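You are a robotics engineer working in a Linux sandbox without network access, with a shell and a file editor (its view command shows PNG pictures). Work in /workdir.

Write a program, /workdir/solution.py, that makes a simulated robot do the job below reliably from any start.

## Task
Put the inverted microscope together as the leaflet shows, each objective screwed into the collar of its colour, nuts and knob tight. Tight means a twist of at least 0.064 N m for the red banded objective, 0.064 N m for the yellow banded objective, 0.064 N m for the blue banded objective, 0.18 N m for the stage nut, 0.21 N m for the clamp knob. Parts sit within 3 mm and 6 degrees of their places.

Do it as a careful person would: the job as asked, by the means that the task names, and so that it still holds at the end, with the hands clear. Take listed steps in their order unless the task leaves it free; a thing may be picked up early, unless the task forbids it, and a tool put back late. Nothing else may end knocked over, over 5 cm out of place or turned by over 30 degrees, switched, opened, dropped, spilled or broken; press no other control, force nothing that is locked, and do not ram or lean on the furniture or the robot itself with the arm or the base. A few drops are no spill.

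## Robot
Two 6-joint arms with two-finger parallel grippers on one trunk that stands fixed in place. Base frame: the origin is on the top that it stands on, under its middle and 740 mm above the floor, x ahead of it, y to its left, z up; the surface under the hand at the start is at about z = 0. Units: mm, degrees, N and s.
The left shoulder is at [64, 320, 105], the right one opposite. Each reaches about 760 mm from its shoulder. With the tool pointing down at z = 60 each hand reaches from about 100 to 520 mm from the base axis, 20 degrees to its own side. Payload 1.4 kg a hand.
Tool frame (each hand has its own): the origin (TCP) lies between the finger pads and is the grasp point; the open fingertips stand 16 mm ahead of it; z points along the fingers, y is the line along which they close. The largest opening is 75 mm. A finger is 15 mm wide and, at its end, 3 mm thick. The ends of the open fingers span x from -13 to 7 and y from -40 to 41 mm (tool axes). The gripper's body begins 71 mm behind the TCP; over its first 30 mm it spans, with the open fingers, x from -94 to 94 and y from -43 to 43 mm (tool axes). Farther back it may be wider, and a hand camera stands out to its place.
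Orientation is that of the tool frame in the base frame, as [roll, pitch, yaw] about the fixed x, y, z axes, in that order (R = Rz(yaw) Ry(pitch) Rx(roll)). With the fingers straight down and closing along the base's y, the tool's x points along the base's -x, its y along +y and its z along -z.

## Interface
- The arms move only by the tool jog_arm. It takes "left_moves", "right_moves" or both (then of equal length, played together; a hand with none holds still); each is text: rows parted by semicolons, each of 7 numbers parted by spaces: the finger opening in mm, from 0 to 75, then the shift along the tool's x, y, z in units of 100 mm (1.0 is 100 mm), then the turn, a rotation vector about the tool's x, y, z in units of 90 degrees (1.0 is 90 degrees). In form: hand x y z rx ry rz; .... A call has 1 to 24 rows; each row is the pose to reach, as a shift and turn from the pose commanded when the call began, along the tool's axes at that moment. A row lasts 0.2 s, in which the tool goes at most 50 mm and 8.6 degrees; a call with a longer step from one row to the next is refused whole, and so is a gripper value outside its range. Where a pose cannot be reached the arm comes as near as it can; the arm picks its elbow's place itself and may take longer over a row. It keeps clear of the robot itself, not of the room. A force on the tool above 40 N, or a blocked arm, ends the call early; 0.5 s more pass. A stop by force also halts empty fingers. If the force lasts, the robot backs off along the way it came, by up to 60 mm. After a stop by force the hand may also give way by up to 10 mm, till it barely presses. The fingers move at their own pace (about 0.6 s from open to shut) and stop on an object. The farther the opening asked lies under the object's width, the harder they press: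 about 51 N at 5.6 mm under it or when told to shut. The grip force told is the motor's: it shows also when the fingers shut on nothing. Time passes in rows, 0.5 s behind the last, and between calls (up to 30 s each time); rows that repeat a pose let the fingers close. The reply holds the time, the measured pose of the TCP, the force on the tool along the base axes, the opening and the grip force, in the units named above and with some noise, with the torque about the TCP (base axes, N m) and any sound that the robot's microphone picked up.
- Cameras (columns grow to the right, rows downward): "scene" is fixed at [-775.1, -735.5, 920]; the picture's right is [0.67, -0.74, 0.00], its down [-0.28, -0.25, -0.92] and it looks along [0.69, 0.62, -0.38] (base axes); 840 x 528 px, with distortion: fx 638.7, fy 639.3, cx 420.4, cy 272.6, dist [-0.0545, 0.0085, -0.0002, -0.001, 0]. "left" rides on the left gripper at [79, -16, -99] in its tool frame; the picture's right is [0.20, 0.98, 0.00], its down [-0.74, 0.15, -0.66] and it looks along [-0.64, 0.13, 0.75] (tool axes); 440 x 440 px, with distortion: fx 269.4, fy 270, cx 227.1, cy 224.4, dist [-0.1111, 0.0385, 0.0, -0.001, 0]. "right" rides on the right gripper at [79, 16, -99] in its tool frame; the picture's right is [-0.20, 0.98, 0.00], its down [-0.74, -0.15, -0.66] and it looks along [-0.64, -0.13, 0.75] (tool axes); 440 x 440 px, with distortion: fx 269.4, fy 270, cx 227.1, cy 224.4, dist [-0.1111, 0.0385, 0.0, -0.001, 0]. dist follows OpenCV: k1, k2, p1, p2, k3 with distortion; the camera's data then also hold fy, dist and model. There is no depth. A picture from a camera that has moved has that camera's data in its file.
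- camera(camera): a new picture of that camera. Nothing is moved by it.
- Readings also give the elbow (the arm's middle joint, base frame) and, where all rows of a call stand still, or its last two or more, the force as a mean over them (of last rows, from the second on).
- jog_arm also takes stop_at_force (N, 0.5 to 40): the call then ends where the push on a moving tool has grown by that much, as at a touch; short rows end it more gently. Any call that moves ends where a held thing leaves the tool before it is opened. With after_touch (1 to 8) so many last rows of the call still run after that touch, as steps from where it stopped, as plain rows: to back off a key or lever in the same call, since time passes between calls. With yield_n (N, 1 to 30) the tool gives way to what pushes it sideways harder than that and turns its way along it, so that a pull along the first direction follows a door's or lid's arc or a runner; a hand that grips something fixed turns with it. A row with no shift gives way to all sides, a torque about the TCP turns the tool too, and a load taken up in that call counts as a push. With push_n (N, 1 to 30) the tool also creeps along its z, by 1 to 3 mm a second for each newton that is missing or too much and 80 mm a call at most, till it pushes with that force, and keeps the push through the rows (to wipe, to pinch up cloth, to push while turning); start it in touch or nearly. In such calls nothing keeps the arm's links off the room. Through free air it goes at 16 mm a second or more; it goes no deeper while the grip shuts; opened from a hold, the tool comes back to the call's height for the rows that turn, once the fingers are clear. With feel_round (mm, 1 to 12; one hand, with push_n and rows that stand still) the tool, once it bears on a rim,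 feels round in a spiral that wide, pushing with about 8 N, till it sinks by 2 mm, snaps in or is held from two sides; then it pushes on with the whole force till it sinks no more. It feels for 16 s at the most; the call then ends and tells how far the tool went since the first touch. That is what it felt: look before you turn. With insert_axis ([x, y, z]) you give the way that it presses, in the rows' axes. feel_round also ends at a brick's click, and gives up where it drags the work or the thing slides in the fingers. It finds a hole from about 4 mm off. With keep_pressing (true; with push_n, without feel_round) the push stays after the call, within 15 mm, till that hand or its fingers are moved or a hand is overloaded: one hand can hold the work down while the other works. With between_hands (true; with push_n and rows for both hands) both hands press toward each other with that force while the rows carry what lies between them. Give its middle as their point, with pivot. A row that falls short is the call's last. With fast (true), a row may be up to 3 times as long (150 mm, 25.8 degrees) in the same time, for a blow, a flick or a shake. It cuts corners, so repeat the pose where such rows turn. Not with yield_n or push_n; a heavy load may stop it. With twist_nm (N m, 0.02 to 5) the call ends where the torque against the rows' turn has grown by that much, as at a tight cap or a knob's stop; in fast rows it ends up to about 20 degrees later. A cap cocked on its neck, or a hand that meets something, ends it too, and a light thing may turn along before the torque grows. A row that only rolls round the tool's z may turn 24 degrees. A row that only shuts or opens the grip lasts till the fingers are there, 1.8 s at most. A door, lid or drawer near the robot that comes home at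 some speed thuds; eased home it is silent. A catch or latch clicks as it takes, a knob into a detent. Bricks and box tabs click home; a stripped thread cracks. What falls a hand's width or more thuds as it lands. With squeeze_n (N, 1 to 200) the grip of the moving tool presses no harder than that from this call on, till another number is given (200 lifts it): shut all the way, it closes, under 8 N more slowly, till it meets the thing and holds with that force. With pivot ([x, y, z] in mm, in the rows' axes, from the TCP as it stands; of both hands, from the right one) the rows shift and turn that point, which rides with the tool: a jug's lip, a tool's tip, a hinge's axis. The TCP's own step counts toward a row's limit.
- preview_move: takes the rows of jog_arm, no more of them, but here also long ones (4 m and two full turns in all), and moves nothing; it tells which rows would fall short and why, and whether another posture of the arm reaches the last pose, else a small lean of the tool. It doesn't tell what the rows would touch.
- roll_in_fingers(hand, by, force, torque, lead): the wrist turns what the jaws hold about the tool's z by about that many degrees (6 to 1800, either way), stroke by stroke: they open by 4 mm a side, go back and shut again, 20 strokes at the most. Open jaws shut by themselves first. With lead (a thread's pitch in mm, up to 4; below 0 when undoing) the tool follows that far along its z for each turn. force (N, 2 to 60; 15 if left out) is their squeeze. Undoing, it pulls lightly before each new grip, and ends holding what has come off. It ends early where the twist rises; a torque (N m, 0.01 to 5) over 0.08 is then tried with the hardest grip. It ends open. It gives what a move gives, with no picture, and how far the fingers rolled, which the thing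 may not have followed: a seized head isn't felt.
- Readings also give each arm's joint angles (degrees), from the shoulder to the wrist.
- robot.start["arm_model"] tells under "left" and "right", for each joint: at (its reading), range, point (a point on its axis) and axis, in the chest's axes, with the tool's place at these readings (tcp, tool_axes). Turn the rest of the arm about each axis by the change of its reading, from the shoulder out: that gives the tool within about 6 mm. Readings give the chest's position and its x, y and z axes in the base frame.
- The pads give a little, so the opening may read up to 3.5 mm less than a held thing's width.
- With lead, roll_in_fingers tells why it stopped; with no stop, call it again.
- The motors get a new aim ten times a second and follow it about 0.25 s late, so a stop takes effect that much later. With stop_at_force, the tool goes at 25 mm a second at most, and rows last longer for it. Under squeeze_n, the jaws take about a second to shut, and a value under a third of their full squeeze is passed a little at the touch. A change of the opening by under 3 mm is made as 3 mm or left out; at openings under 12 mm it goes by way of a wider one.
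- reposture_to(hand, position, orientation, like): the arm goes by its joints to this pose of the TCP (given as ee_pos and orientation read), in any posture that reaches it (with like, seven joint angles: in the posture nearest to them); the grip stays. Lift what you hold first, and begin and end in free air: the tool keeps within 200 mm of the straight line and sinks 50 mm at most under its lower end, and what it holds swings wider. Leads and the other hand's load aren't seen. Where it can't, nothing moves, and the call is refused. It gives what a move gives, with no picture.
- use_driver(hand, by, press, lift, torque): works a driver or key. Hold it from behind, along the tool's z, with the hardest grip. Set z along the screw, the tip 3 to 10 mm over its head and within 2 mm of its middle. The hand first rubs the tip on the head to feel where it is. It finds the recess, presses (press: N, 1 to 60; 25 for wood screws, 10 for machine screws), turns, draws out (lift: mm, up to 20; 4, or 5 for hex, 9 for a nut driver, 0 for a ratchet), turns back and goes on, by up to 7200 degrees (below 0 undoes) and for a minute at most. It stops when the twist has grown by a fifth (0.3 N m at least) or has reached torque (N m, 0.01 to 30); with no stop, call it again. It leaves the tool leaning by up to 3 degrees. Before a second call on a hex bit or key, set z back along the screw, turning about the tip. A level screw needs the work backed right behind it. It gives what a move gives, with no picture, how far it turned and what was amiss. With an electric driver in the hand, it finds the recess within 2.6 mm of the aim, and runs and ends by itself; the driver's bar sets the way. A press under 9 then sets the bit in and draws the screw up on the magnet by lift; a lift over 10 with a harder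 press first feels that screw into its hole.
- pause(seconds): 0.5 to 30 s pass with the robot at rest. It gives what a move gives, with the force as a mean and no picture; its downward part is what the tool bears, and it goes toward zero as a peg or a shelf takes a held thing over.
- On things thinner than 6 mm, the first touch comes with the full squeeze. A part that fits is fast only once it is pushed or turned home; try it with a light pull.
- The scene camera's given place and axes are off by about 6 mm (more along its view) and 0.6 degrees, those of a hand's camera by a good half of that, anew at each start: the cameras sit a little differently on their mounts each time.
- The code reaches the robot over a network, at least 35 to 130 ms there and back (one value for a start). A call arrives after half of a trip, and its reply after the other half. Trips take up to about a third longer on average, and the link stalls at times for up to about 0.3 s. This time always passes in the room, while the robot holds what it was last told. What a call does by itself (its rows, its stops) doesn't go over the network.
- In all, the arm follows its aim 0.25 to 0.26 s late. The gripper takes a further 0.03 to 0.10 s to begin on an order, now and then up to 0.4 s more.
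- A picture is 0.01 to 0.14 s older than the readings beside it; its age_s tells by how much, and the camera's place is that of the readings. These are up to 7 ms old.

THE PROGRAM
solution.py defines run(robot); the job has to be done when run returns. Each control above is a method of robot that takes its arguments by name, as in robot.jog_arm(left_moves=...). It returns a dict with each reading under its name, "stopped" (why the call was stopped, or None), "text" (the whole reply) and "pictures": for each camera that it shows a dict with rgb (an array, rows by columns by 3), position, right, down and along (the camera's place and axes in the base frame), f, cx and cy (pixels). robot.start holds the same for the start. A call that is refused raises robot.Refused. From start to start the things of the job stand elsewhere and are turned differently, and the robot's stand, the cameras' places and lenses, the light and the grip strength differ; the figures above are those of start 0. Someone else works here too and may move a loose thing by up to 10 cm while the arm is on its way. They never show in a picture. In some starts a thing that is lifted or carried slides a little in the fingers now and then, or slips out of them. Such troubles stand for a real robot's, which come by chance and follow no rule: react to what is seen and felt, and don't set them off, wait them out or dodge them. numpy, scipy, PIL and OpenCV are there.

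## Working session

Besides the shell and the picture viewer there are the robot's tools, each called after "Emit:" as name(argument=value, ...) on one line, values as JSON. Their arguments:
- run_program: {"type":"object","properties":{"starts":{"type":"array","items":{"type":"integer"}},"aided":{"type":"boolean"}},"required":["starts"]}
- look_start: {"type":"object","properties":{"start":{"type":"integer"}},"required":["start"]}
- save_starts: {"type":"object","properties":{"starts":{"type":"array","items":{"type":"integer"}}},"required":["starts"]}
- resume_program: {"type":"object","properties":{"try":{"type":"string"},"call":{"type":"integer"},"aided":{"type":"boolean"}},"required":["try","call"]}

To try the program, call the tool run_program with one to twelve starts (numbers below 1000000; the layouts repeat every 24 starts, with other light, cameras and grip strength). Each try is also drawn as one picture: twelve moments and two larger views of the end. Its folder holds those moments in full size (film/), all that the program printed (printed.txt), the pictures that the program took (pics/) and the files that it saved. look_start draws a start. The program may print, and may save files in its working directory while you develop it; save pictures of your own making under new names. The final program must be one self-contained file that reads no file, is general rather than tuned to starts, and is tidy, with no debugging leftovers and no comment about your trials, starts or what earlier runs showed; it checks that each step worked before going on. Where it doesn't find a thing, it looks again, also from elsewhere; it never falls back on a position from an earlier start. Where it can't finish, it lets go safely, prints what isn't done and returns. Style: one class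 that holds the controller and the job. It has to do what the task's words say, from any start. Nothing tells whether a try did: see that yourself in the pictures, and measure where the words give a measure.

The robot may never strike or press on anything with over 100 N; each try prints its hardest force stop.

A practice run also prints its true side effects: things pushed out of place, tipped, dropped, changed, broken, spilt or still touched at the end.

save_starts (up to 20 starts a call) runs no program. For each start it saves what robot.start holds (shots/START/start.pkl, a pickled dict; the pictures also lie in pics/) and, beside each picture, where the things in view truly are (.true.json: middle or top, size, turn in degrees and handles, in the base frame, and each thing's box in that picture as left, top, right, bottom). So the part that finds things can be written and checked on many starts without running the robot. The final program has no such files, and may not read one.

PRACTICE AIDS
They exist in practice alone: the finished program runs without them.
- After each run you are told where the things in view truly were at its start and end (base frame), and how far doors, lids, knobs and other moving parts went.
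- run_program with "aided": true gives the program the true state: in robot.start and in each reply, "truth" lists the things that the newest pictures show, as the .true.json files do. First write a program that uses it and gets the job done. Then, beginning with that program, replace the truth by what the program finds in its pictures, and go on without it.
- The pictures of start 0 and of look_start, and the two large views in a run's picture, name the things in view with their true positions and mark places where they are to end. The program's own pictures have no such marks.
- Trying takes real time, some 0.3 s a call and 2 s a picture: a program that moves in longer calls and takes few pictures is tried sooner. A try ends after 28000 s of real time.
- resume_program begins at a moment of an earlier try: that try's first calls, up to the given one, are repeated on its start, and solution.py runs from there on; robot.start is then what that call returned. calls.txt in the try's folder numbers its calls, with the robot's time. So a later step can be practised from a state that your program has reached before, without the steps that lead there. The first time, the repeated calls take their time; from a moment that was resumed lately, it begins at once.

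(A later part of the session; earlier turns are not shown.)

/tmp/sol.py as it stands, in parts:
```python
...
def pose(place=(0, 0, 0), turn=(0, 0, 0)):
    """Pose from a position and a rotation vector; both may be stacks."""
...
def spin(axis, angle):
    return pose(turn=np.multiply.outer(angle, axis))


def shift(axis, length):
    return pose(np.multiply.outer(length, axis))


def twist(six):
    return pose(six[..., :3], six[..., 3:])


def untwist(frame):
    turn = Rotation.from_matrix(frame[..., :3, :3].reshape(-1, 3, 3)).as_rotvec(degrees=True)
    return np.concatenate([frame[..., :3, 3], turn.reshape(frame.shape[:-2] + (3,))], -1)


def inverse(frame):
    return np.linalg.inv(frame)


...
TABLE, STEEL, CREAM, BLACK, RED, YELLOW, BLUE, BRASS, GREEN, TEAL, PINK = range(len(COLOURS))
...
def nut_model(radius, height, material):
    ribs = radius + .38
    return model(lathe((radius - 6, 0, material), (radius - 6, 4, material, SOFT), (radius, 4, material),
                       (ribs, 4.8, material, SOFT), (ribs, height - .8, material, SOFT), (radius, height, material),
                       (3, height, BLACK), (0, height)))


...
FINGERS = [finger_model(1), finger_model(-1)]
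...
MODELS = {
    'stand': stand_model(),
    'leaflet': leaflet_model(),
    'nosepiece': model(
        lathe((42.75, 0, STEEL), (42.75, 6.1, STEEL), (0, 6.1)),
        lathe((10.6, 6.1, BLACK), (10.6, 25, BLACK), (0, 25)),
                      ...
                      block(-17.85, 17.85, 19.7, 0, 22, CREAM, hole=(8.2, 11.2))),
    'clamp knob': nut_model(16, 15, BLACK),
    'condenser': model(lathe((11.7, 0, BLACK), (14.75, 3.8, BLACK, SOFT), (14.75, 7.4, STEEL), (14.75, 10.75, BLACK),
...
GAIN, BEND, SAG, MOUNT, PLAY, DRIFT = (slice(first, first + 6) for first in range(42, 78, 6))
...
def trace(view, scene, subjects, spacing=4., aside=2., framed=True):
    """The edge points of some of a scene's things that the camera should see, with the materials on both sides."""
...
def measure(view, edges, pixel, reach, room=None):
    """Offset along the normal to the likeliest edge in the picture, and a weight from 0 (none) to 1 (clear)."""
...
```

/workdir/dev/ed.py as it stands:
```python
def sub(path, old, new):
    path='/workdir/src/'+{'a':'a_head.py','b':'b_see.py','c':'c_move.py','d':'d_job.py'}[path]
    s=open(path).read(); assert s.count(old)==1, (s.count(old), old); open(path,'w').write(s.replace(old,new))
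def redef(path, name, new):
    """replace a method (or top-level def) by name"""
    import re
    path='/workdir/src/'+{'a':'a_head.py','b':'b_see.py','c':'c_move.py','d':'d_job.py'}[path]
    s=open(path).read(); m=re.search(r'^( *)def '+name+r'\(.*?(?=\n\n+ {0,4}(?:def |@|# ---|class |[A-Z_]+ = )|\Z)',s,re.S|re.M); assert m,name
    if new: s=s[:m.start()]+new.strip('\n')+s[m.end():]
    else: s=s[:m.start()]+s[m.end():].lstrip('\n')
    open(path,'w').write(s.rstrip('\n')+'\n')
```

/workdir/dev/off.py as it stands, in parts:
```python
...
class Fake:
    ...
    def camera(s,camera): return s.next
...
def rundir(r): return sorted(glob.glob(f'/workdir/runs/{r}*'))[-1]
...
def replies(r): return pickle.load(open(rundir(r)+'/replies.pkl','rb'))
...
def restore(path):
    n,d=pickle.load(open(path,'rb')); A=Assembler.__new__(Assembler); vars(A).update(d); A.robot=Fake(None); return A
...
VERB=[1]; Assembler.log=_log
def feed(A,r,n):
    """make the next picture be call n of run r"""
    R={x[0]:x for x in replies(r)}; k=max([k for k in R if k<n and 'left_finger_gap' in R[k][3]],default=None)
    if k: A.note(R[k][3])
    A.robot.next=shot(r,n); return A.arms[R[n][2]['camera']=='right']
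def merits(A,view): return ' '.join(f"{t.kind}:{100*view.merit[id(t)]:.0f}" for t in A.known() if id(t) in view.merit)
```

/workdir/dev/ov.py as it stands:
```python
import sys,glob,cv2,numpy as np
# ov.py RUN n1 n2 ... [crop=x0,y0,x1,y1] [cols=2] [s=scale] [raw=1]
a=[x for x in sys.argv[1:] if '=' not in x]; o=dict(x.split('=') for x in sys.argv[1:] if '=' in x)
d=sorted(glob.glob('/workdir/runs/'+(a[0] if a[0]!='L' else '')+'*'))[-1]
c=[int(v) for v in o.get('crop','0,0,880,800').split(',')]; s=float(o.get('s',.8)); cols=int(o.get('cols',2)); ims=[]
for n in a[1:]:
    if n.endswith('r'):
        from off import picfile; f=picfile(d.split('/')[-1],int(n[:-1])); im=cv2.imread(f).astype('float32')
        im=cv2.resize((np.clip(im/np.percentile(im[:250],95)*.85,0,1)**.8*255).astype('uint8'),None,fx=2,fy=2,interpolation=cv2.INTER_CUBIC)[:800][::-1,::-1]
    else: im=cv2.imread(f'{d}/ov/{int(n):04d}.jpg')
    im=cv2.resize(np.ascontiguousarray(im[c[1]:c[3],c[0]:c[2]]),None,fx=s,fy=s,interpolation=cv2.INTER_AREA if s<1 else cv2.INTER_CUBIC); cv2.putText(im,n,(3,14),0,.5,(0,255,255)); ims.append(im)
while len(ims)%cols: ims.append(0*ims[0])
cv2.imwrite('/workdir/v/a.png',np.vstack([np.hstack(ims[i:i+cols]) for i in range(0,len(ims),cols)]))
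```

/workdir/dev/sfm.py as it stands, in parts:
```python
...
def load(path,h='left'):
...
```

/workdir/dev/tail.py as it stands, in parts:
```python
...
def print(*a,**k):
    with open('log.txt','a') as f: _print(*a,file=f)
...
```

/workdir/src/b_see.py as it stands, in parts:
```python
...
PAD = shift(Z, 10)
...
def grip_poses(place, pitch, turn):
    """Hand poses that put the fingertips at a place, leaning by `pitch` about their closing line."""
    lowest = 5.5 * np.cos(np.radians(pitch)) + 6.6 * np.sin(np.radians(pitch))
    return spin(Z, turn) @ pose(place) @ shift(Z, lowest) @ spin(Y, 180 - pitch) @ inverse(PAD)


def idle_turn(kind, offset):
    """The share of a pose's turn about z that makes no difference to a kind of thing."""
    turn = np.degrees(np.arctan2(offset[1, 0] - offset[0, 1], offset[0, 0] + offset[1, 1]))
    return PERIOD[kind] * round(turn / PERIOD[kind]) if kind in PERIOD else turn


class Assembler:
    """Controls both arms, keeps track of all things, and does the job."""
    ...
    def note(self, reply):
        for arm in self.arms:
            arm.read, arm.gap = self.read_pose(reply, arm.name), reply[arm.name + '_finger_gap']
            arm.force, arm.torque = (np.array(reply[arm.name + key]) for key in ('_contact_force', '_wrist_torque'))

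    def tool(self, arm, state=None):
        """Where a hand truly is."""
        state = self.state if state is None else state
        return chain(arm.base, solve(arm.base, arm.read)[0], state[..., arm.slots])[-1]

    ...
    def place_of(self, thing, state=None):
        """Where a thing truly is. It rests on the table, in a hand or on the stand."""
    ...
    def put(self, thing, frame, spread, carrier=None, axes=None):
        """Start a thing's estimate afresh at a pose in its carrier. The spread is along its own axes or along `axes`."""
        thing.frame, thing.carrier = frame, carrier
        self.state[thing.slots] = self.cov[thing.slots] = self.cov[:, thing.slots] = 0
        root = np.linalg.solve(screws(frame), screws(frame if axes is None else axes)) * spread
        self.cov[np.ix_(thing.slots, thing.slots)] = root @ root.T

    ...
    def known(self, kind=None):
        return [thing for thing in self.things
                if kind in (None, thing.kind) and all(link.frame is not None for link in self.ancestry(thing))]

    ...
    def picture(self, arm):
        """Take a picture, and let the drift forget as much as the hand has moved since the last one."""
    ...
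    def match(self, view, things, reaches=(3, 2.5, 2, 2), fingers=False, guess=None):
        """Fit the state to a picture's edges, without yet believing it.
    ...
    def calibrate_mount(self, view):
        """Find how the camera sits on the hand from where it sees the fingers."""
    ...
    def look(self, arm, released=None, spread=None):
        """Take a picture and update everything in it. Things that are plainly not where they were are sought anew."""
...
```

Emit:
run_program(starts=[1,2])

```text
start 1: the program ran to its end; ended at 689 s after 321 calls; force stops 0; side effects: none; picture: runs/025_start1/film.png
truly, at the start (base frame, mm): microscope stand middle [336.0, 305.0, 66.0], turned -79.0 degrees; nosepiece middle [139.0, 532.0, 13.0], turned -116.0 degrees; stage plate middle [223.0, 2.0, 5.0], turned -76.0 degrees; dish ring middle [330.0, 556.0, 9.0], turned -88.0 degrees; culture dish middle [313.0, -176.0, 7.0], turned -77.0 degrees; lamp pillar middle [368.0, -62.0, 91.0], turned -91.0 degrees; lamp arm middle [450.0, -73.0, 11.0], turned -84.0 degrees; condenser middle [445.0, 525.0, 24.0], turned -90.0 degrees; light filter middle [93.0, -78.0, 7.0], turned -92.0 degrees; lamp housing middle [447.0, 596.0, 25.0], turned -104.0 degrees; eyepiece middle [234.0, 592.0, 27.0], turned -98.0 degrees; eyecup middle [303.0, 633.0, 10.0], turned -117.0 degrees; eyepiece middle [535.0, 581.0, 27.0], turned -86.0 degrees; eyecup middle [386.0, 727.0, 10.0], turned -119.0 degrees; red banded objective middle [250.0, 499.0, 17.0], turned -114.0 degrees; yellow banded objective middle [150.0, 633.0, 20.0], turned -118.0 degrees
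truly, at the end (base frame, mm): microscope stand middle [336.0, 305.0, 66.0], turned -79.0 degrees; nosepiece middle [343.0, 269.0, 65.0], turned -81.0 degrees; stage plate middle [223.0, 2.0, 5.0], turned -76.0 degrees; dish ring middle [330.0, 556.0, 9.0], turned -88.0 degrees; lamp pillar middle [368.0, -62.0, 91.0], turned -91.0 degrees; lamp arm middle [450.0, -73.0, 11.0], turned -84.0 degrees; condenser middle [445.0, 525.0, 24.0], turned -90.0 degrees; light filter middle [93.0, -78.0, 7.0], turned -92.0 degrees; lamp housing middle [447.0, 596.0, 25.0], turned -104.0 degrees; eyepiece middle [234.0, 592.0, 27.0], turned -98.0 degrees; eyecup middle [303.0, 633.0, 10.0], turned -117.0 degrees; eyepiece middle [535.0, 581.0, 27.0], turned -86.0 degrees; red banded objective middle [338.0, 297.0, 77.0], turned 102.0 degrees; yellow banded objective middle [369.0, 259.0, 80.0], turned 170.0 degrees; blue banded objective middle [321.0, 251.0, 83.0], turned 141.0 degrees; stage nut middle [385.0, 33.0, 7.0], turned -96.0 degrees
real time 827 cpu 126

start 2: the program ran to its end; ended at 1797 s after 1039 calls; force stops 0; side effects: none; picture: runs/025_start2/film.png
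truly, at the start (base frame, mm): microscope stand middle [308.0, 295.0, 66.0], turned -74.0 degrees; nosepiece middle [220.0, 548.0, 13.0], turned -81.0 degrees; stage plate middle [211.0, 1.0, 5.0], turned -75.0 degrees; culture dish middle [205.0, -155.0, 7.0], turned -83.0 degrees; lamp pillar middle [380.0, -172.0, 91.0], turned -114.0 degrees; lamp arm middle [457.0, -85.0, 11.0], turned -100.0 degrees; condenser middle [442.0, 538.0, 24.0], turned -110.0 degrees; light filter middle [341.0, -39.0, 7.0], turned -109.0 degrees; lamp housing middle [494.0, 618.0, 25.0], turned -119.0 degrees; eyepiece middle [322.0, 606.0, 27.0], turned -129.0 degrees; eyecup middle [424.0, 605.0, 10.0], turned -98.0 degrees; eyepiece middle [461.0, 693.0, 27.0], turned -99.0 degrees; eyecup middle [349.0, 680.0, 10.0], turned -115.0 degrees; red banded objective middle [273.0, 658.0, 17.0], turned -84.0 degrees; yellow banded objective middle [270.0, 699.0, 20.0], turned -100.0 degrees; blue banded objective middle [136.0, 570.0, 23.0], turned -57.0 degrees
truly, at the end (base frame, mm): microscope stand middle [308.0, 295.0, 66.0], turned -74.0 degrees; nosepiece middle [318.0, 260.0, 65.0], turned -76.0 degrees; stage plate middle [311.0, 286.0, 115.0], turned 106.0 degrees; dish ring middle [311.0, 286.0, 122.0], turned 154.0 degrees; culture dish middle [312.0, 286.0, 132.0], turned -4.0 degrees; lamp pillar middle [341.0, 178.0, 141.0], turned -74.0 degrees; lamp arm middle [324.0, 237.0, 205.0], turned -74.0 degrees; light filter middle [341.0, -39.0, 7.0], turned -109.0 degrees; eyepiece middle [322.0, 606.0, 27.0], turned -129.0 degrees; eyepiece middle [461.0, 693.0, 27.0], turned -99.0 degrees; eyecup middle [349.0, 680.0, 10.0], turned -115.0 degrees; red banded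 objective middle [311.0, 287.0, 77.0], turned 162.0 degrees; blue banded objective middle [298.0, 240.0, 83.0], turned -126.0 degrees; stage nut middle [269.0, 205.0, 127.0], turned -75.0 degrees; stage nut middle [352.0, 368.0, 127.0], turned -41.0 degrees; clamp knob middle [225.0, 32.0, 8.0], turned 137.0 degrees
real time 3174 cpu 240
```

```bash
cd /workdir; ls -la --time-style=full-iso runs/025_start1/log.txt runs/025_start2/log.txt runs/025_start1/ck runs/025_start2/ck | awk '{print $7,$9}' | sort | sed -n '1,6p;$p'; for s in 1 2; do W=130 dev/L . 025_start$s | grep -E 'TROUBLE|done|forget|relay|Error|survey' | cut -c1-110; done
```

```text
 
 
 
 
 
 
11:28:33.679653000 ..
[17 40s] forget stage nut
[17 40s] forget dish ring
[17 40s] forget clamp knob
[28 87s] forget dish ring
[82 199s] CK survey
[105 238s] CK nosepiece done
[111 251s] forget red objective
[111 251s] CK TROUBLE the red objective is not where it was
[175 391s] CK red objective done
[225 504s] CK yellow objective done
[281 625s] CK TROUBLE the blue objective does not sit well
[300 651s] CK blue objective done
[300 651s] CK TROUBLE no grip takes the stage plate to its seat
[303 657s] CK TROUBLE no grip takes the stage plate to its seat
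[306 663s] CK TROUBLE no grip takes the stage plate to its seat
[309 667s] CK TROUBLE no grip takes the stage plate to its seat
[312 672s] CK TROUBLE no grip takes the stage plate to its seat
[315 675s] CK TROUBLE no grip takes the stage plate to its seat
Not done: stage plate, stage nut 1, stage nut 2, dish ring, culture dish, lamp pillar, lamp arm, clamp knob, c
[23 61s] CK survey
[47 102s] CK nosepiece done
[100 220s] CK red objective done
[152 335s] CK yellow objective done
[204 448s] CK blue objective done
[229 495s] CK stage plate done
[301 671s] CK stage nut 1 done
[380 850s] CK stage nut 2 done
[402 888s] CK dish ring done
[424 926s] CK culture dish done
[447 964s] CK lamp pillar done
[469 1000s] CK lamp arm done
[552 1113s] CK TROUBLE the clamp knob does not find its seat
[647 1248s] CK TROUBLE the clamp knob does not find its seat
[741 1376s] CK TROUBLE the clamp knob does not find its seat
[834 1504s] CK TROUBLE the clamp knob does not find its seat
[849 1526s] forget clamp knob
[932 1634s] CK TROUBLE the clamp knob does not find its seat
[1025 1754s] CK TROUBLE the clamp knob does not find its seat
Not done: clamp knob, condenser, light filter, lamp housing, eyepiece 1, eyepiece 2, eyecup 1, eyecup 2.
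```

```bash
cd /workdir && DROP='nosepiece|yellow|blue|red|nut|ring|dish|condenser|housing|eyepiece|eyecup|filter' W=150 dev/S 'pillar done' 025_start2 | sed -n 1,50p; python3 dev/ov.py 025_start2 464 469 484 487 490 496 s=.5 cols=3
```

```text
[447 964s] CK lamp pillar done
[447 964s] plan lamp arm left cost 28.88 pitch 45 width 35.7 [-56. 49. 62. 31. 30. -39.]
[450 970s] look left 149/179 s1 arm77
[452 974s] look left 151/177 s1 arm74
[454 977s] gripped 35.1 35.7 [0.11 0.7 0.28 -0.17 0.05 -0.31] 54.1
[456 979s] look left 128/166 s1 arm77
[456 979s] in hand [-0.56 0.1 0.45 0. 0.41 -0.28] 35.1 [-3.5 5. -3.9]
[459 987s] look left 242/304 s8 plate82 pillar77 arm70
[459 987s] CK lamp arm brought
[461 989s] look left 262/329 s4 plate85 pillar70 arm71
[461 989s] lined [-1.31 -0.98 36.84 -0.41 -0.03 0.07]
[463 993s] pecked [0. 0 0] [0.78 -0.25 29.91 -0.28 0.35 -0.1] [2. -0.6 0.1]
[464 995s] pressed [-0.85 2.79 -0.8 0.57 0.14 0.51] [-0.8 -1.4 4.5]
[465 995s] look left 264/353 s4 stand72 plate77 pillar66 arm66
[469 1000s] look left 61/106 s11 arm56
[469 1000s] inspected [-0.76 -0.11 -0.16 0.13 -0.04 0.74] 0.56
[469 1000s] CK lamp arm done
[469 1000s] plan clamp knob left cost 23.22 pitch 35 width 32 [70. 13. 118. 12. -4. 4.]
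[472 1007s] look left 142/161 s4 knob78
[474 1011s] look left 98/139 s2 knob43
[476 1014s] gripped 30.5 32 [0.59 0.88 -1.76 0. 0.36 -0.42] 53.8
[478 1016s] slip clamp knob [-0.74 0.01 -1.66 -0.16 -3.08 0] 0.6 0.42
[478 1016s] look left 124/169 s8 knob48
[478 1016s] in hand [-1.13 0.02 -0.91 0.22 1.68 -0.16] 30.5 [0.3 -0.3 -2.1]
[482 1028s] slip clamp knob [0.82 -0.08 -1.96 0.1 -3.02 0.28] 0.62 0.52
[482 1028s] look left 187/229 s44 pillar88 arm77 knob59
[482 1028s] CK clamp knob brought
[484 1030s] look left 234/292 s28 stand77 plate87 pillar84 arm73 knob63
[484 1030s] lined [-1.81 -2.15 14.69 -1. 0.46 0]
[486 1034s] pecked [0. 0 0] [-0.38 -2.59 13.4 0.22 -0.49 0.] [-4.6 1.2 11.8]
[489 1036s] look left 233/279 s10 plate88 pillar85 arm75 knob66
[489 1036s] lined [-0.15 -0.12 17.12 -0.56 -0.31 0]
[491 1040s] pecked [0. 0. 0.] [0.93 0.1 14.78 0.83 -0.65 0.] [-3.6 2.4 12.4]
[494 1042s] look left 225/279 s7 plate89 pillar86 arm74 knob65
[494 1042s] lined [-0.41 1.19 16.5 -0.03 0.41 0.]
[496 1046s] pecked [-0.75 -0.27 0] [1.43 0.58 15.05 1.38 -0.86 0] [-2.3 0.8 12.4]
[499 1048s] look left 226/278 s5 plate88 pillar85 arm74 knob67
[499 1048s] lined [1. 1.84 16.11 0.44 -0.13 0.]
[501 1052s] pecked [1.04 -0.44 0.] [2.02 1.49 15.29 0.9 -0.94 0.] [-1. 1.2 9.6]
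[504 1054s] look left 232/287 s4 plate88 pillar85 arm72 knob64
[504 1054s] lined [-1.2 -2.41 16.25 -0.35 0.06 0]
[506 1058s] pecked [-0.57 1.26 0] [0.06 -1. 14.65 0.58 -0.84 0] [-3.8 1.2 12.9]
[509 1060s] look left 234/286 s8 plate88 pillar87 arm74 knob65
[509 1060s] lined [0.53 -0.83 15.92 -0.13 -0.35 0.]
[511 1063s] pecked [-0.49 -1.52 0] [1.91 -0.86 14.92 0.81 -0.55 0] [-4. 1.5 12.3]
[514 1066s] look left 227/280 s5 plate88 pillar83 arm75 knob62
[514 1066s] lined [1.01 -0.11 16.24 -0.25 0.53 0.]
[516 1069s] pecked [1.56 0.88 0.01] [0.39 1.96 15.19 0.78 -1.04 0.] [-3.4 0.1 12.]
[519 1072s] look left 236/281 s3 plate87 pillar85 arm77 knob65
[519 1072s] lined [-0.79 1.24 16.17 0.03 -0.27 0][ WARN:0@0.010] global loadsave.cpp:275 findDecoder imread_('/workdir/runs/025_start2/ov/0464.jpg'): can't open/read file: check file path/integrity
Traceback (most recent call last):
  File "/workdir/dev/ov.py", line 11, in <module>
    im=cv2.resize(np.ascontiguousarray(im[c[1]:c[3],c[0]:c[2]]),None,fx=s,fy=s,interpolation=cv2.INTER_AREA if s<1 else cv2.INTER_CUBIC); cv2.putText(im,n,(3,14),0,.5,(0,255,255)); ims.append(im)
                                       ~~^^^^^^^^^^^^^^^^^^^^^
TypeError: 'NoneType' object is not subscriptable
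```

```bash
cd /workdir && python3 dev/ov.py 025_start2 474 478 482 484 489 489r crop=240,200,640,600 s=1 cols=3
```

```text
(no output)
```

View /workdir/v/a.png

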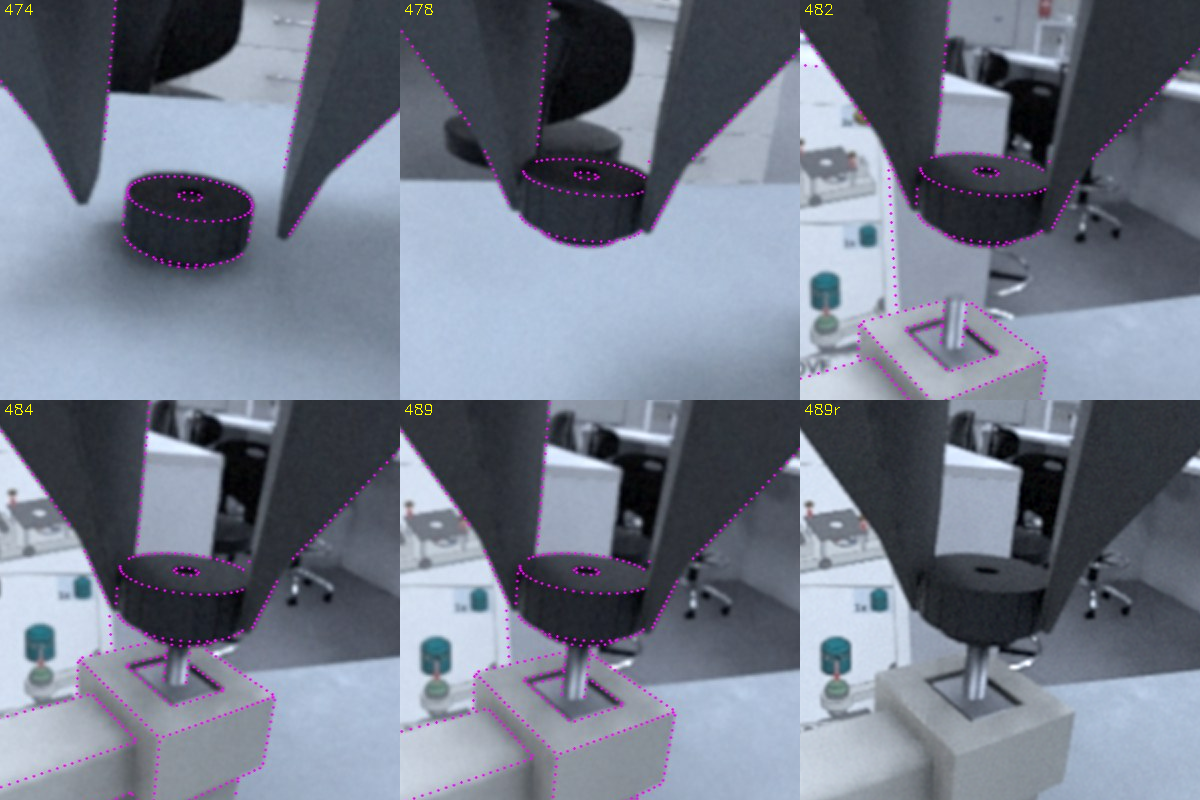

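```bash
cd /workdir/dev && python3 - <<'EOF'
import glob,json
S={}
for f in glob.glob('/workdir/shots/*/pics/*.true.json'):
    for t in json.load(open(f))['things']: S.setdefault(t['name'],set()).add((tuple(t['size']),tuple(t.get('foot_top_z',()))))
for k,v in S.items():
    if len(v)<4: print(k,v)
EOF
python3 res.py 025_start2 'clamp knob' est 472 474; python3 res.py 025_start2 'clamp knob' est 484 489 494;  python3 res.py 022 'clamp knob' 0 658 672 675;  python3 res.py 022 'clamp knob' 6 571; python3 ov.py 022 571 571r 658 658r crop=290,330,590,630 s=1 cols=4
```

```text
microscope stand {((298.0, 178.0, 132.0), (0.0, 132.0))}
nosepiece {((86.0, 86.0, 25.0), (0.0, 25.0))}
stage plate {((160.0, 150.0, 10.0), (0.0, 10.0))}
culture dish {((35.0, 35.0, 13.0), (0.0, 13.0))}
lamp pillar {((26.0, 32.0, 181.0), (0.0, 181.0))}
lamp arm {((156.0, 52.0, 22.0), (0.0, 22.0))}
condenser {((40.0, 40.0, 48.0), (0.0, 48.0))}
light filter {((32.0, 32.0, 14.0), (0.0, 14.0))}
lamp housing {((50.0, 50.0, 50.0), (0.0, 50.0))}
eyepiece {((30.0, 30.0, 54.0), (0.0, 54.0))}
eyecup {((38.0, 38.0, 20.0), (0.0, 20.0))}
red banded objective {((22.0, 22.0, 33.0), (0.0, 33.0))}
yellow banded objective {((22.0, 22.0, 39.0), (0.0, 39.0))}
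blue banded objective {((22.0, 22.0, 45.0), (0.0, 45.0))}
dish ring {((58.0, 58.0, 17.0), (0.0, 17.0))}
stage nut {((26.0, 26.0, 14.0), (0.0, 14.0))}
arc r10.0 z0.0 17 dr,dz [ 0.21 -0.02] mad 0.06
arc r16.0 z15.0 93 dr,dz [0.19 0.57] mad 0.49
arc r16.0 z4.0 50 dr,dz [-0.23 -0.6 ] mad 0.44
arc r3.0 z15.0 20 dr,dz [0.08 0.72] mad 0.17
side r16.4 z8 32 dr,dz [-0.06  0.  ] mad 0.08
arc r10.0 z0.0 65 dr,dz [-0.19 -0.36] mad 0.13
arc r16.0 z15.0 93 dr,dz [-0.44  0.11] mad 0.2
arc r16.0 z4.0 60 dr,dz [-0.69 -0.38] mad 0.36
arc r3.0 z15.0 59 dr,dz [-0.1   0.16] mad 0.12
arc r16.0 z15.0 66 dr,dz [-0.07  0.85] mad 0.24
arc r16.0 z4.0 25 dr,dz [-0.08 -0.03] mad 0.26
arc r3.0 z15.0 18 dr,dz [0.03 0.91] mad 0.12
side r16.4 z8 18 dr,dz [-0.11  0.  ] mad 0.57Traceback (most recent call last):
  File "/workdir/dev/res.py", line 18, in <module>
    e=trace(view,sc,[k+2],2); room=elbow_room(e); off,cl=measure(view,e,e.pixel,3,room)
                                                         ~~~~~~~^^^^^^^^^^^^^^^^^^^^^^^
  File "/tmp/sol.py", line 484, in measure
    profile = sum(sample(view.image, line + edges.normal[:, None, ::-1] * [k, -k]) for k in (-1.2, 0, 1.2)) / 3
              ~~~^^^^^^^^^^^^^^^^^^^^^^^^^^^^^^^^^^^^^^^^^^^^^^^^^^^^^^^^^^^^^^^^^^^^^^^^^^^^^^^^^^^^^^^^^^
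  File "/tmp/sol.py", line 484, in <genexpr>
    profile = sum(sample(view.image, line + edges.normal[:, None, ::-1] * [k, -k]) for k in (-1.2, 0, 1.2)) / 3
                  ~~~~~~^^^^^^^^^^^^^^^^^^^^^^^^^^^^^^^^^^^^^^^^^^^^^^^^^^^^^^^^^^
  File "/tmp/sol.py", line 419, in sample
    return cv2.remap(image, pixels[..., 0], pixels[..., 1], cv2.INTER_CUBIC, borderMode=cv2.BORDER_REPLICATE)
           ~~~~~~~~~^^^^^^^^^^^^^^^^^^^^^^^^^^^^^^^^^^^^^^^^^^^^^^^^^^^^^^^^^^^^^^^^^^^^^^^^^^^^^^^^^^^^^^^^^
cv2.error: OpenCV(4.12.0) /io/opencv/modules/imgproc/src/imgwarp.cpp:1703: error: (-215:Assertion failed) !_map1.empty() in function 'remap'
```

View /workdir/v/a.png

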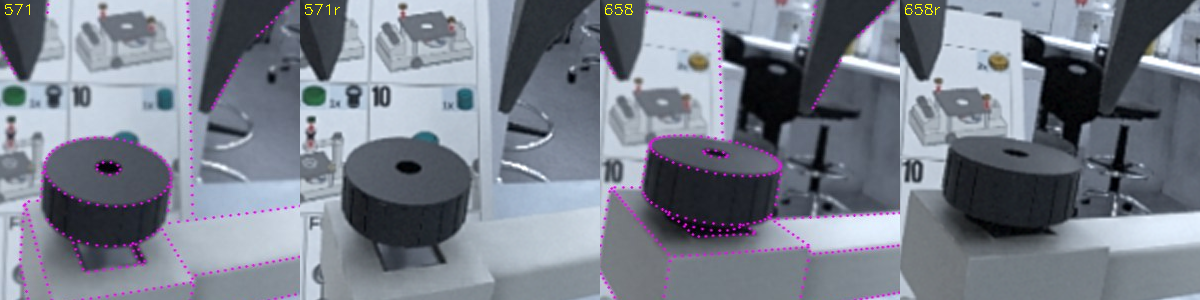

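```bash
cd /workdir/dev && cat > x.py <<'EOF'
from off import *
VERB[0]=0
for x in replies('023'):
    k=[t for t in x[3].get('truth',[]) if 'knob' in t['name']]
    if k: print(k); break
for r in ('019','025_start1','025_start2'):
    cks=sorted(int(f.split('/')[-1][:-4]) for f in glob.glob(rundir(r)+'/ck/*.pkl'))
    print(r)
    for n in cks[::max(1,len(cks)//5)]:
        A=restore(rundir(r)+f'/ck/{n}.pkl'); s=A.arms[0].slots[MOUNT]; print('  ',n,A.state[s],np.sqrt(np.diag(A.cov)[s]))
    A=Assembler(Fake(pickle.load(open(f"/workdir/shots/{0 if r=='019' else r[-1]}/start.pkl",'rb'))))
    cams=[x[0] for x in replies(r) if x[1]=='camera' and x[2]['camera']=='left']
    arm=feed(A,r,cams[0]); A.calibrate_mount(A.picture(arm)); s=arm.slots[MOUNT]; print(' first',A.state[s],np.sqrt(np.diag(A.cov)[s]))
    for n in cams[2:60:7]:
        B=copy.deepcopy(A); arm=feed(B,r,n); B.cov[s]=B.cov[:,s]=0; B.cov[s,s]=np.square((2,2,2,.01,.01,.01)); v=B.picture(arm); f=B.match(v,[],(3,2,2,2),True); print('    pic',n,arm.gap,f.state[s][:3],round(f.agreed/f.expected,2))
EOF
python3 x.py
```

```text
019
   27 [-4.69  0.18  4.97 -0.08 -0.1  -0.01] [0.48 0.2  0.23 0.1  0.18 0.11]
   110 [-4.74  0.11  5.07 -0.1  -0.08 -0.02] [0.4  0.18 0.2  0.09 0.15 0.09]
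   185 [-4.8   0.07  5.2  -0.09 -0.06 -0.03] [0.38 0.18 0.19 0.09 0.14 0.09]
   268 [-4.64  0.07  5.22 -0.08 -0.11  0.01] [0.35 0.18 0.18 0.09 0.13 0.08]
   434 [-4.7   0.05  5.27 -0.07 -0.09 -0.01] [0.35 0.18 0.17 0.09 0.13 0.08]
   648 [-4.74  0.09  5.16 -0.08 -0.08 -0.01] [0.34 0.18 0.16 0.09 0.13 0.07]
 first [-4.63  0.12  4.91 -0.13 -0.13 -0.01] [0.52 0.22 0.23 0.11 0.19 0.11]
    pic 9 74.9 [-4.63  0.1   4.83] 0.93
    pic 25 74.9 [-4.64  0.11  4.91] 0.91
    pic 44 20.8 [-4.59 -0.02  5.7 ] 0.95
    pic 68 21.1 [-4.63  0.12  4.91] 0.89
    pic 110 32.3 [-4.64  0.13  4.59] 0.99
    pic 132 32.0 [-4.6  -0.01  5.53] 0.93
    pic 172 21.1 [-4.54 -0.07  6.38] 0.81
    pic 198 32.3 [-4.65  0.15  5.1 ] 0.88
    pic 232 55.7 [-4.64  0.09  5.08] 0.93
025_start1
   82 [-0.45  0.53 -0.84  0.38  0.09  0.22] [0.46 0.21 0.24 0.1  0.17 0.11]
   135 [-0.39  0.47 -0.76  0.37  0.06  0.19] [0.42 0.2  0.22 0.1  0.15 0.1 ]
   187 [-0.39  0.45 -0.71  0.37  0.06  0.19] [0.41 0.2  0.21 0.1  0.15 0.1 ]
   239 [-0.42  0.42 -0.59  0.39  0.07  0.18] [0.4  0.19 0.2  0.09 0.15 0.09]
   284 [-0.4   0.42 -0.58  0.39  0.06  0.18] [0.4  0.19 0.2  0.09 0.15 0.09]
   306 [-0.4   0.42 -0.58  0.39  0.06  0.18] [0.4  0.19 0.2  0.09 0.15 0.09]
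 first [-0.4   0.47 -0.85  0.34  0.07  0.21] [0.52 0.24 0.26 0.12 0.19 0.11]
    pic 9 75.0 [-0.41  0.42 -0.9 ] 0.94
    pic 23 75.0 [-0.41  0.54 -1.08] 0.89
    pic 40 75.0 [-0.4   0.48 -0.99] 0.98
    pic 56 75.0 [-0.41  0.45 -0.93] 0.93
    pic 73 75.0 [-0.44  0.45 -0.94] 0.92
    pic 91 20.7 [-0.26  0.45  0.48] 0.8
    pic 117 48.6 [-0.33  0.45 -0.6 ] 0.94
    pic 135 21.1 [-0.24  0.36  0.42] 0.89
    pic 175 33.0 [-0.31  0.5  -0.64] 0.96
025_start2
   23 [ 0.64 -0.35 -1.74  0.02 -0.1   0.08] [0.48 0.23 0.25 0.11 0.18 0.11]
   152 [ 0.82 -0.44 -1.63  0.   -0.18  0.07] [0.41 0.2  0.21 0.1  0.15 0.1 ]
   301 [ 0.98 -0.41 -1.69  0.01 -0.23  0.12] [0.38 0.19 0.18 0.09 0.14 0.09]
   447 [ 0.9  -0.43 -1.63  0.01 -0.21  0.1 ] [0.35 0.19 0.17 0.09 0.13 0.08]
   741 [ 1.25 -0.54 -1.37  0.03 -0.32  0.2 ] [0.33 0.19 0.16 0.09 0.13 0.07]
   1030 [ 1.59 -0.62 -1.09  0.06 -0.43  0.3 ] [0.32 0.19 0.15 0.09 0.12 0.07]
 first [ 0.63 -0.43 -1.77 -0.03 -0.11  0.06] [0.52 0.25 0.25 0.13 0.19 0.12]
    pic 9 75.1 [ 0.65 -0.41 -1.89] 0.9
    pic 23 75.1 [ 0.65 -0.44 -1.83] 0.89
    pic 47 30.8 [ 0.75 -0.52 -1.07] 0.96
    pic 69 32.1 [ 0.75 -0.54 -1.02] 0.91
    pic 109 21.1 [ 0.77 -0.54 -0.33] 0.85
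    pic 136 32.4 [ 0.76 -0.61 -0.2 ] 0.86
    pic 170 21.1 [ 0.75 -0.42 -1.36] 0.83
    pic 207 73.7 [ 0.64 -0.31 -1.99] 0.98
    pic 232 42.1 [ 0.69 -0.39 -1.77] 0.98
```

```bash
cd /workdir/dev && cat > x.py <<'EOF'
from off import *
VERB[0]=0
r='025_start2'; A=restore(rundir(r)+'/ck/23.pkl')
L={l['n']:l for l in pickle.load(open(rundir(r)+'/looks.pkl','rb'))}
for n in [n for n in L if n<500 and any(t[2]=='hand' for t in L[n]['things'])][::3]+[472,474,478,482,484]:
    arm=feed(A,r,n); v=A.picture(arm); C=inverse(A.camera(arm))@A.tool(arm); out=[]
    for i,side in enumerate((1,-1)):
        best=[]
        for dy in np.arange(-2,2.01,.1):
            sc=[(FINGERS[i],C@shift(Y,side*arm.gap/2+dy))]; e=trace(v,sc,[0],3); off,cl=measure(v,e,e.pixel,2); best.append((cl*np.exp(-(off/.5)**2)).sum())
        out.append(np.arange(-2,2.01,.1)[np.argmax(best)].round(1))
    held=[(t[0],(inverse(L[n]['tool'])@t[1]@pose(MODELS[t[0]].centre))[1,3].round(2)) for t in L[n]['things'] if t[2]=='hand']
    print(n,arm.gap,*out,*[f'{k} {y}' for k,y in held])
EOF
python3 x.py
```

```text
33 20.8 0.0 -0.3 nosepiece 6.83
43 20.8 0.0 -0.2 nosepiece 6.81
62 21.1 -0.1 -0.2 red objective -0.1
112 21.1 0.0 -0.3 yellow objective 0.08
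161 21.1 0.0 -0.2 blue objective 0.05
170 21.1 0.0 -0.2 blue objective -0.01
221 55.9 0.0 -0.1 stage plate -51.63
242 24.3 0.0 -0.2 stage nut 0.19
311 24.6 0.1 -0.3 stage nut 0.13
320 24.6 0.1 -0.3 stage nut 0.09
394 57.0 0.0 -0.1 dish ring -0.02
414 34.0 0.0 -0.2 culture dish 0.0
433 25.7 0.0 -0.2 lamp pillar 0.44
441 25.7 0.0 -0.2 lamp pillar 0.49
459 35.1 0.0 -0.1 lamp arm 47.38
478 30.5 0.1 -0.3 clamp knob -0.0
489 30.5 0.0 -0.2 clamp knob -0.73
472 48.9 0.0 -0.2
474 48.9 0.1 -0.2
478 30.5 0.1 -0.3 clamp knob -0.0
482 30.5 0.1 -0.2 clamp knob -0.44
484 30.5 0.0 -0.2 clamp knob -0.62
```

```bash
cd /workdir/dev && python3 - <<'EOF'
from ed import *
sub('a',"nut_model(16, 15, BLACK)","nut_model(16, 16, BLACK)")
EOF
cat > x.py <<'EOF'
from off import *
VERB[0]=0
r='025_start2'; A=restore(rundir(r)+'/ck/469.pkl'); th=A.known('clamp knob')[0]; A.cov[th.slots[:2],th.slots[:2]]+=4
for n in (472,474):
    arm=feed(A,r,n); v=A.look(arm); print(n,merits(A,v),untwist(A.place_of(th)))
R={x[0]:x for x in replies(r)}; A.note(R[476][3])
L={l['n']:l for l in pickle.load(open(rundir(r)+'/looks.pkl','rb'))}
g=grip_poses((0,0,4),35,0); F=A.place_of(th); T=A.tool(arm); off=inverse(F)@T; F=F@spin(Z,idle_turn('clamp knob',off@inverse(g)))
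offset=untwist(inverse(T@PAD)@F@g@PAD); print(offset)
A.put(th,PAD @ twist(offset * [1, 0, 1, 0, 1, 0]) @ inverse(g @ PAD),(2,.3,.6,.7,1.5,.7),arm,PAD@spin(Y,35)); arm.held=th; th.trust=0
VERB[0]=1
for n in (478,482,484,489,494):
    arm=feed(A,r,n); v=A.look(arm); th.trust=2; old=[t[1] for t in L[n]['things'] if t[2]=='hand'][0]
    print('   in hand new',(inverse(A.tool(arm))@A.place_of(th))[:3,3],'old',(inverse(L[n]['tool'])@old)[:3,3])
EOF
python3 x.py | cut -c1-120
```

```text
472 clamp knob:82 eyepiece:68 eyepiece:69 eyecup:84 [213.38 679.16   0.18   0.02   0.     1.16]
474 clamp knob:74 eyecup:86 [213.17 679.17   0.18   0.03  -0.     1.25]
[ 0.61  0.87 -1.93  0.13  0.35 -0.09]
slip clamp knob [-0.9  -0.05 -0.3   0.07 -1.23  0.02] 0.64 0.5
look left 133/168 s7 [('clamp knob', np.float64(0.6222668981971009)), ('eyepiece', np.float64(0.7603274756875168)), ('ey
   in hand new [ 6.68 -0.02 17.84] old [ 6.21 -0.04 18.95]
look left 193/228 s42 [('lamp pillar', np.float64(0.8766445205871737)), ('lamp arm', np.float64(0.7730013345259348)), ('
   in hand new [ 6.72 -0.04 17.76] old [ 8.06 -0.52 14.91]
look left 240/291 s25 [('stand', np.float64(0.7657723097403604)), ('stage plate', np.float64(0.8740892775382254)), ('lam
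   in hand new [ 6.88 -0.05 17.59] old [ 8.65 -0.73 13.97]
look left 235/279 s9 [('stage plate', np.float64(0.8765523065283377)), ('lamp pillar', np.float64(0.8540428113549708)), 
   in hand new [ 6.9  -0.04 17.52] old [ 9.02 -0.86 13.38]
look left 231/279 s6 [('stage plate', np.float64(0.8865348458506783)), ('lamp pillar', np.float64(0.8598282744196595)), 
   in hand new [ 6.95 -0.04 17.45] old [ 9.39 -0.94 12.88]
```

```bash
cd /workdir && W=150 dev/L . 025_start1 | grep -v travel | sed -n 1,62p | cut -c1-130
```

```text
[9 12s] look left 0/0 s0 []
[11 18s] look left 0/0 s0 []
[13 24s] look left 0/0 s0 []
[15 30s] look left 0/0 s0 []
[15 30s] FOUND stage nut 0.75 [418.28 78.85 0.16]
[15 30s] FOUND stage nut 0.73 [375.92 41.08 0.57]
[15 30s] FOUND dish ring 0.63 [693.08 320.26 0.43]
[15 30s] FOUND clamp knob 0.58 [561.6 128.17 0.24]
[17 40s] look left 28/38 s1 nut72 nut28 ring33 knob19
[17 40s] forget stage nut
[17 40s] forget dish ring
[17 40s] forget clamp knob
[17 40s] FOUND stand 0.69 [339.22 301.65 -79.03]
[17 40s] FOUND stage nut 0.76 [386.86 37.38 -0.11]
[17 40s] FOUND lamp housing 0.66 [449.64 599.92 -0.]
[17 40s] FOUND condenser 0.61 [447.4 529.82 -0.]
[17 40s] FOUND dish ring 0.6 [714.07 195.34 0.14]
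[17 40s] FOUND eyepiece 0.59 [539.58 586. 1.28]
[19 53s] look left 92/95 s2 stand86 nut76 nut74
[19 53s] FOUND stage plate 0.82 [226.15 5.29 103.66]
[19 53s] FOUND culture dish 0.74 [319.61 -177.75 -0.01]
[19 53s] FOUND lamp pillar 0.73 [373.18 -58.99 91.17]
[19 53s] FOUND light filter 0.7 [96.4 -76.87 0.05]
[19 53s] FOUND lamp arm 0.69 [461.67 -129.5 -83.3]
[21 61s] look left 305/351 s15 stand78 plate84 nut77 nut70 pillar71 arm75 filter59
[23 68s] look left 217/257 s14 stand72 condenser71 housing80 eyepiece68
[23 68s] FOUND blue objective 0.75 [201.84 700.24 0.01]
[23 68s] FOUND nosepiece 0.73 [146.07 531.96 -115.22]
[23 68s] FOUND eyecup 0.69 [309.41 635.1 -0.02]
[23 68s] FOUND yellow objective 0.65 [156.59 634.46 0.01]
[23 68s] FOUND red objective 0.64 [257.68 499.45 -0.14]
[25 78s] look left 344/413 s8 nosepiece73 red61 yellow65 blue76 eyecup87
[25 78s] FOUND clamp knob 0.88 [330.36 701.99 0.84]
[25 78s] FOUND eyecup 0.79 [395.17 732. -0.81]
[25 78s] FOUND eyepiece 0.73 [241.66 593.98 -5.72]
[28 87s] look left 442/544 s15 stand70 nosepiece45 red65 plate84 nut50 ring22 arm75 condenser78 housing81 eyepiece71
[28 87s] forget dish ring
[28 87s] FOUND leaflet 0.58 [311.43 237.75 -163.95]
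[28 87s] FOUND dish ring 0.7 [338.36 555.88 0.]
[31 97s] look left 517/624 s44 yellow60 blue71 ring74 knob80 condenser70 housing60 eyepiece73 eyepiece76 eyecup85 eyecup78
[34 106s] look left 238/285 s13 stand91 nut36 nut58 dish62 pillar73 arm81
[36 110s] look left 244/308 s5 stand91 nut54 nut42 dish71 pillar71 arm74
[38 113s] look left 287/342 s3 stand79 nut64 pillar76 arm78
[40 118s] look left 457/554 s25 red67 yellow70 blue73 ring72 knob87 condenser77 eyepiece67 eyecup78 eyecup74
[42 123s] look left 262/301 s1 stand86 nut71 nut72 pillar74 arm78
[44 126s] look left 210/261 s3 stand94 nut76 nut44 dish64 pillar74 arm74
[46 130s] look left 342/393 s3 stand74 nut49 arm61
[49 135s] look left 374/428 s27 ring78 knob84 condenser76 housing70 eyepiece71 eyecup83 eyecup83
[52 142s] look left 248/297 s4 stand91 nut72 nut45 pillar78 arm74
[54 144s] look left 256/306 s2 stand83 nut45 dish72 pillar75 arm77
[56 147s] look left 278/328 s2 stand85 nut50 pillar75 arm79
[58 150s] look left 271/322 s3 stand84 nut39 nut43 dish64 pillar85 arm83
[62 159s] look left 257/327 s4 nosepiece62 red63 yellow72 blue71 ring68 eyepiece52
[65 167s] look left 270/335 s3 stand83 nut63 nut42 pillar75 arm74
[67 172s] look left 220/278 s7 stand70 ring69 condenser73 housing71 eyepiece68 eyecup72
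[69 178s] look left 210/262 s4 nut74 dish62 pillar75 arm71
[71 180s] look left 189/238 s3 nut78 nut45 dish74 pillar72 arm75
[73 183s] look left 235/296 s2 stand92 nut60 nut39 dish70 pillar74 arm72
[75 186s] look left 332/383 s2 stand84 nut64 pillar75 arm77
[77 188s] look left 299/352 s1 stand81 nut67 pillar76 arm79
[79 191s] look left 179/221 s3 nut33 dish68 pillar77 arm74
[82 199s] look left 531/636 s13 stand78 red74 ring73 knob62 condenser71 housing73 eyepiece71 eyepiece68 eyecup87
```

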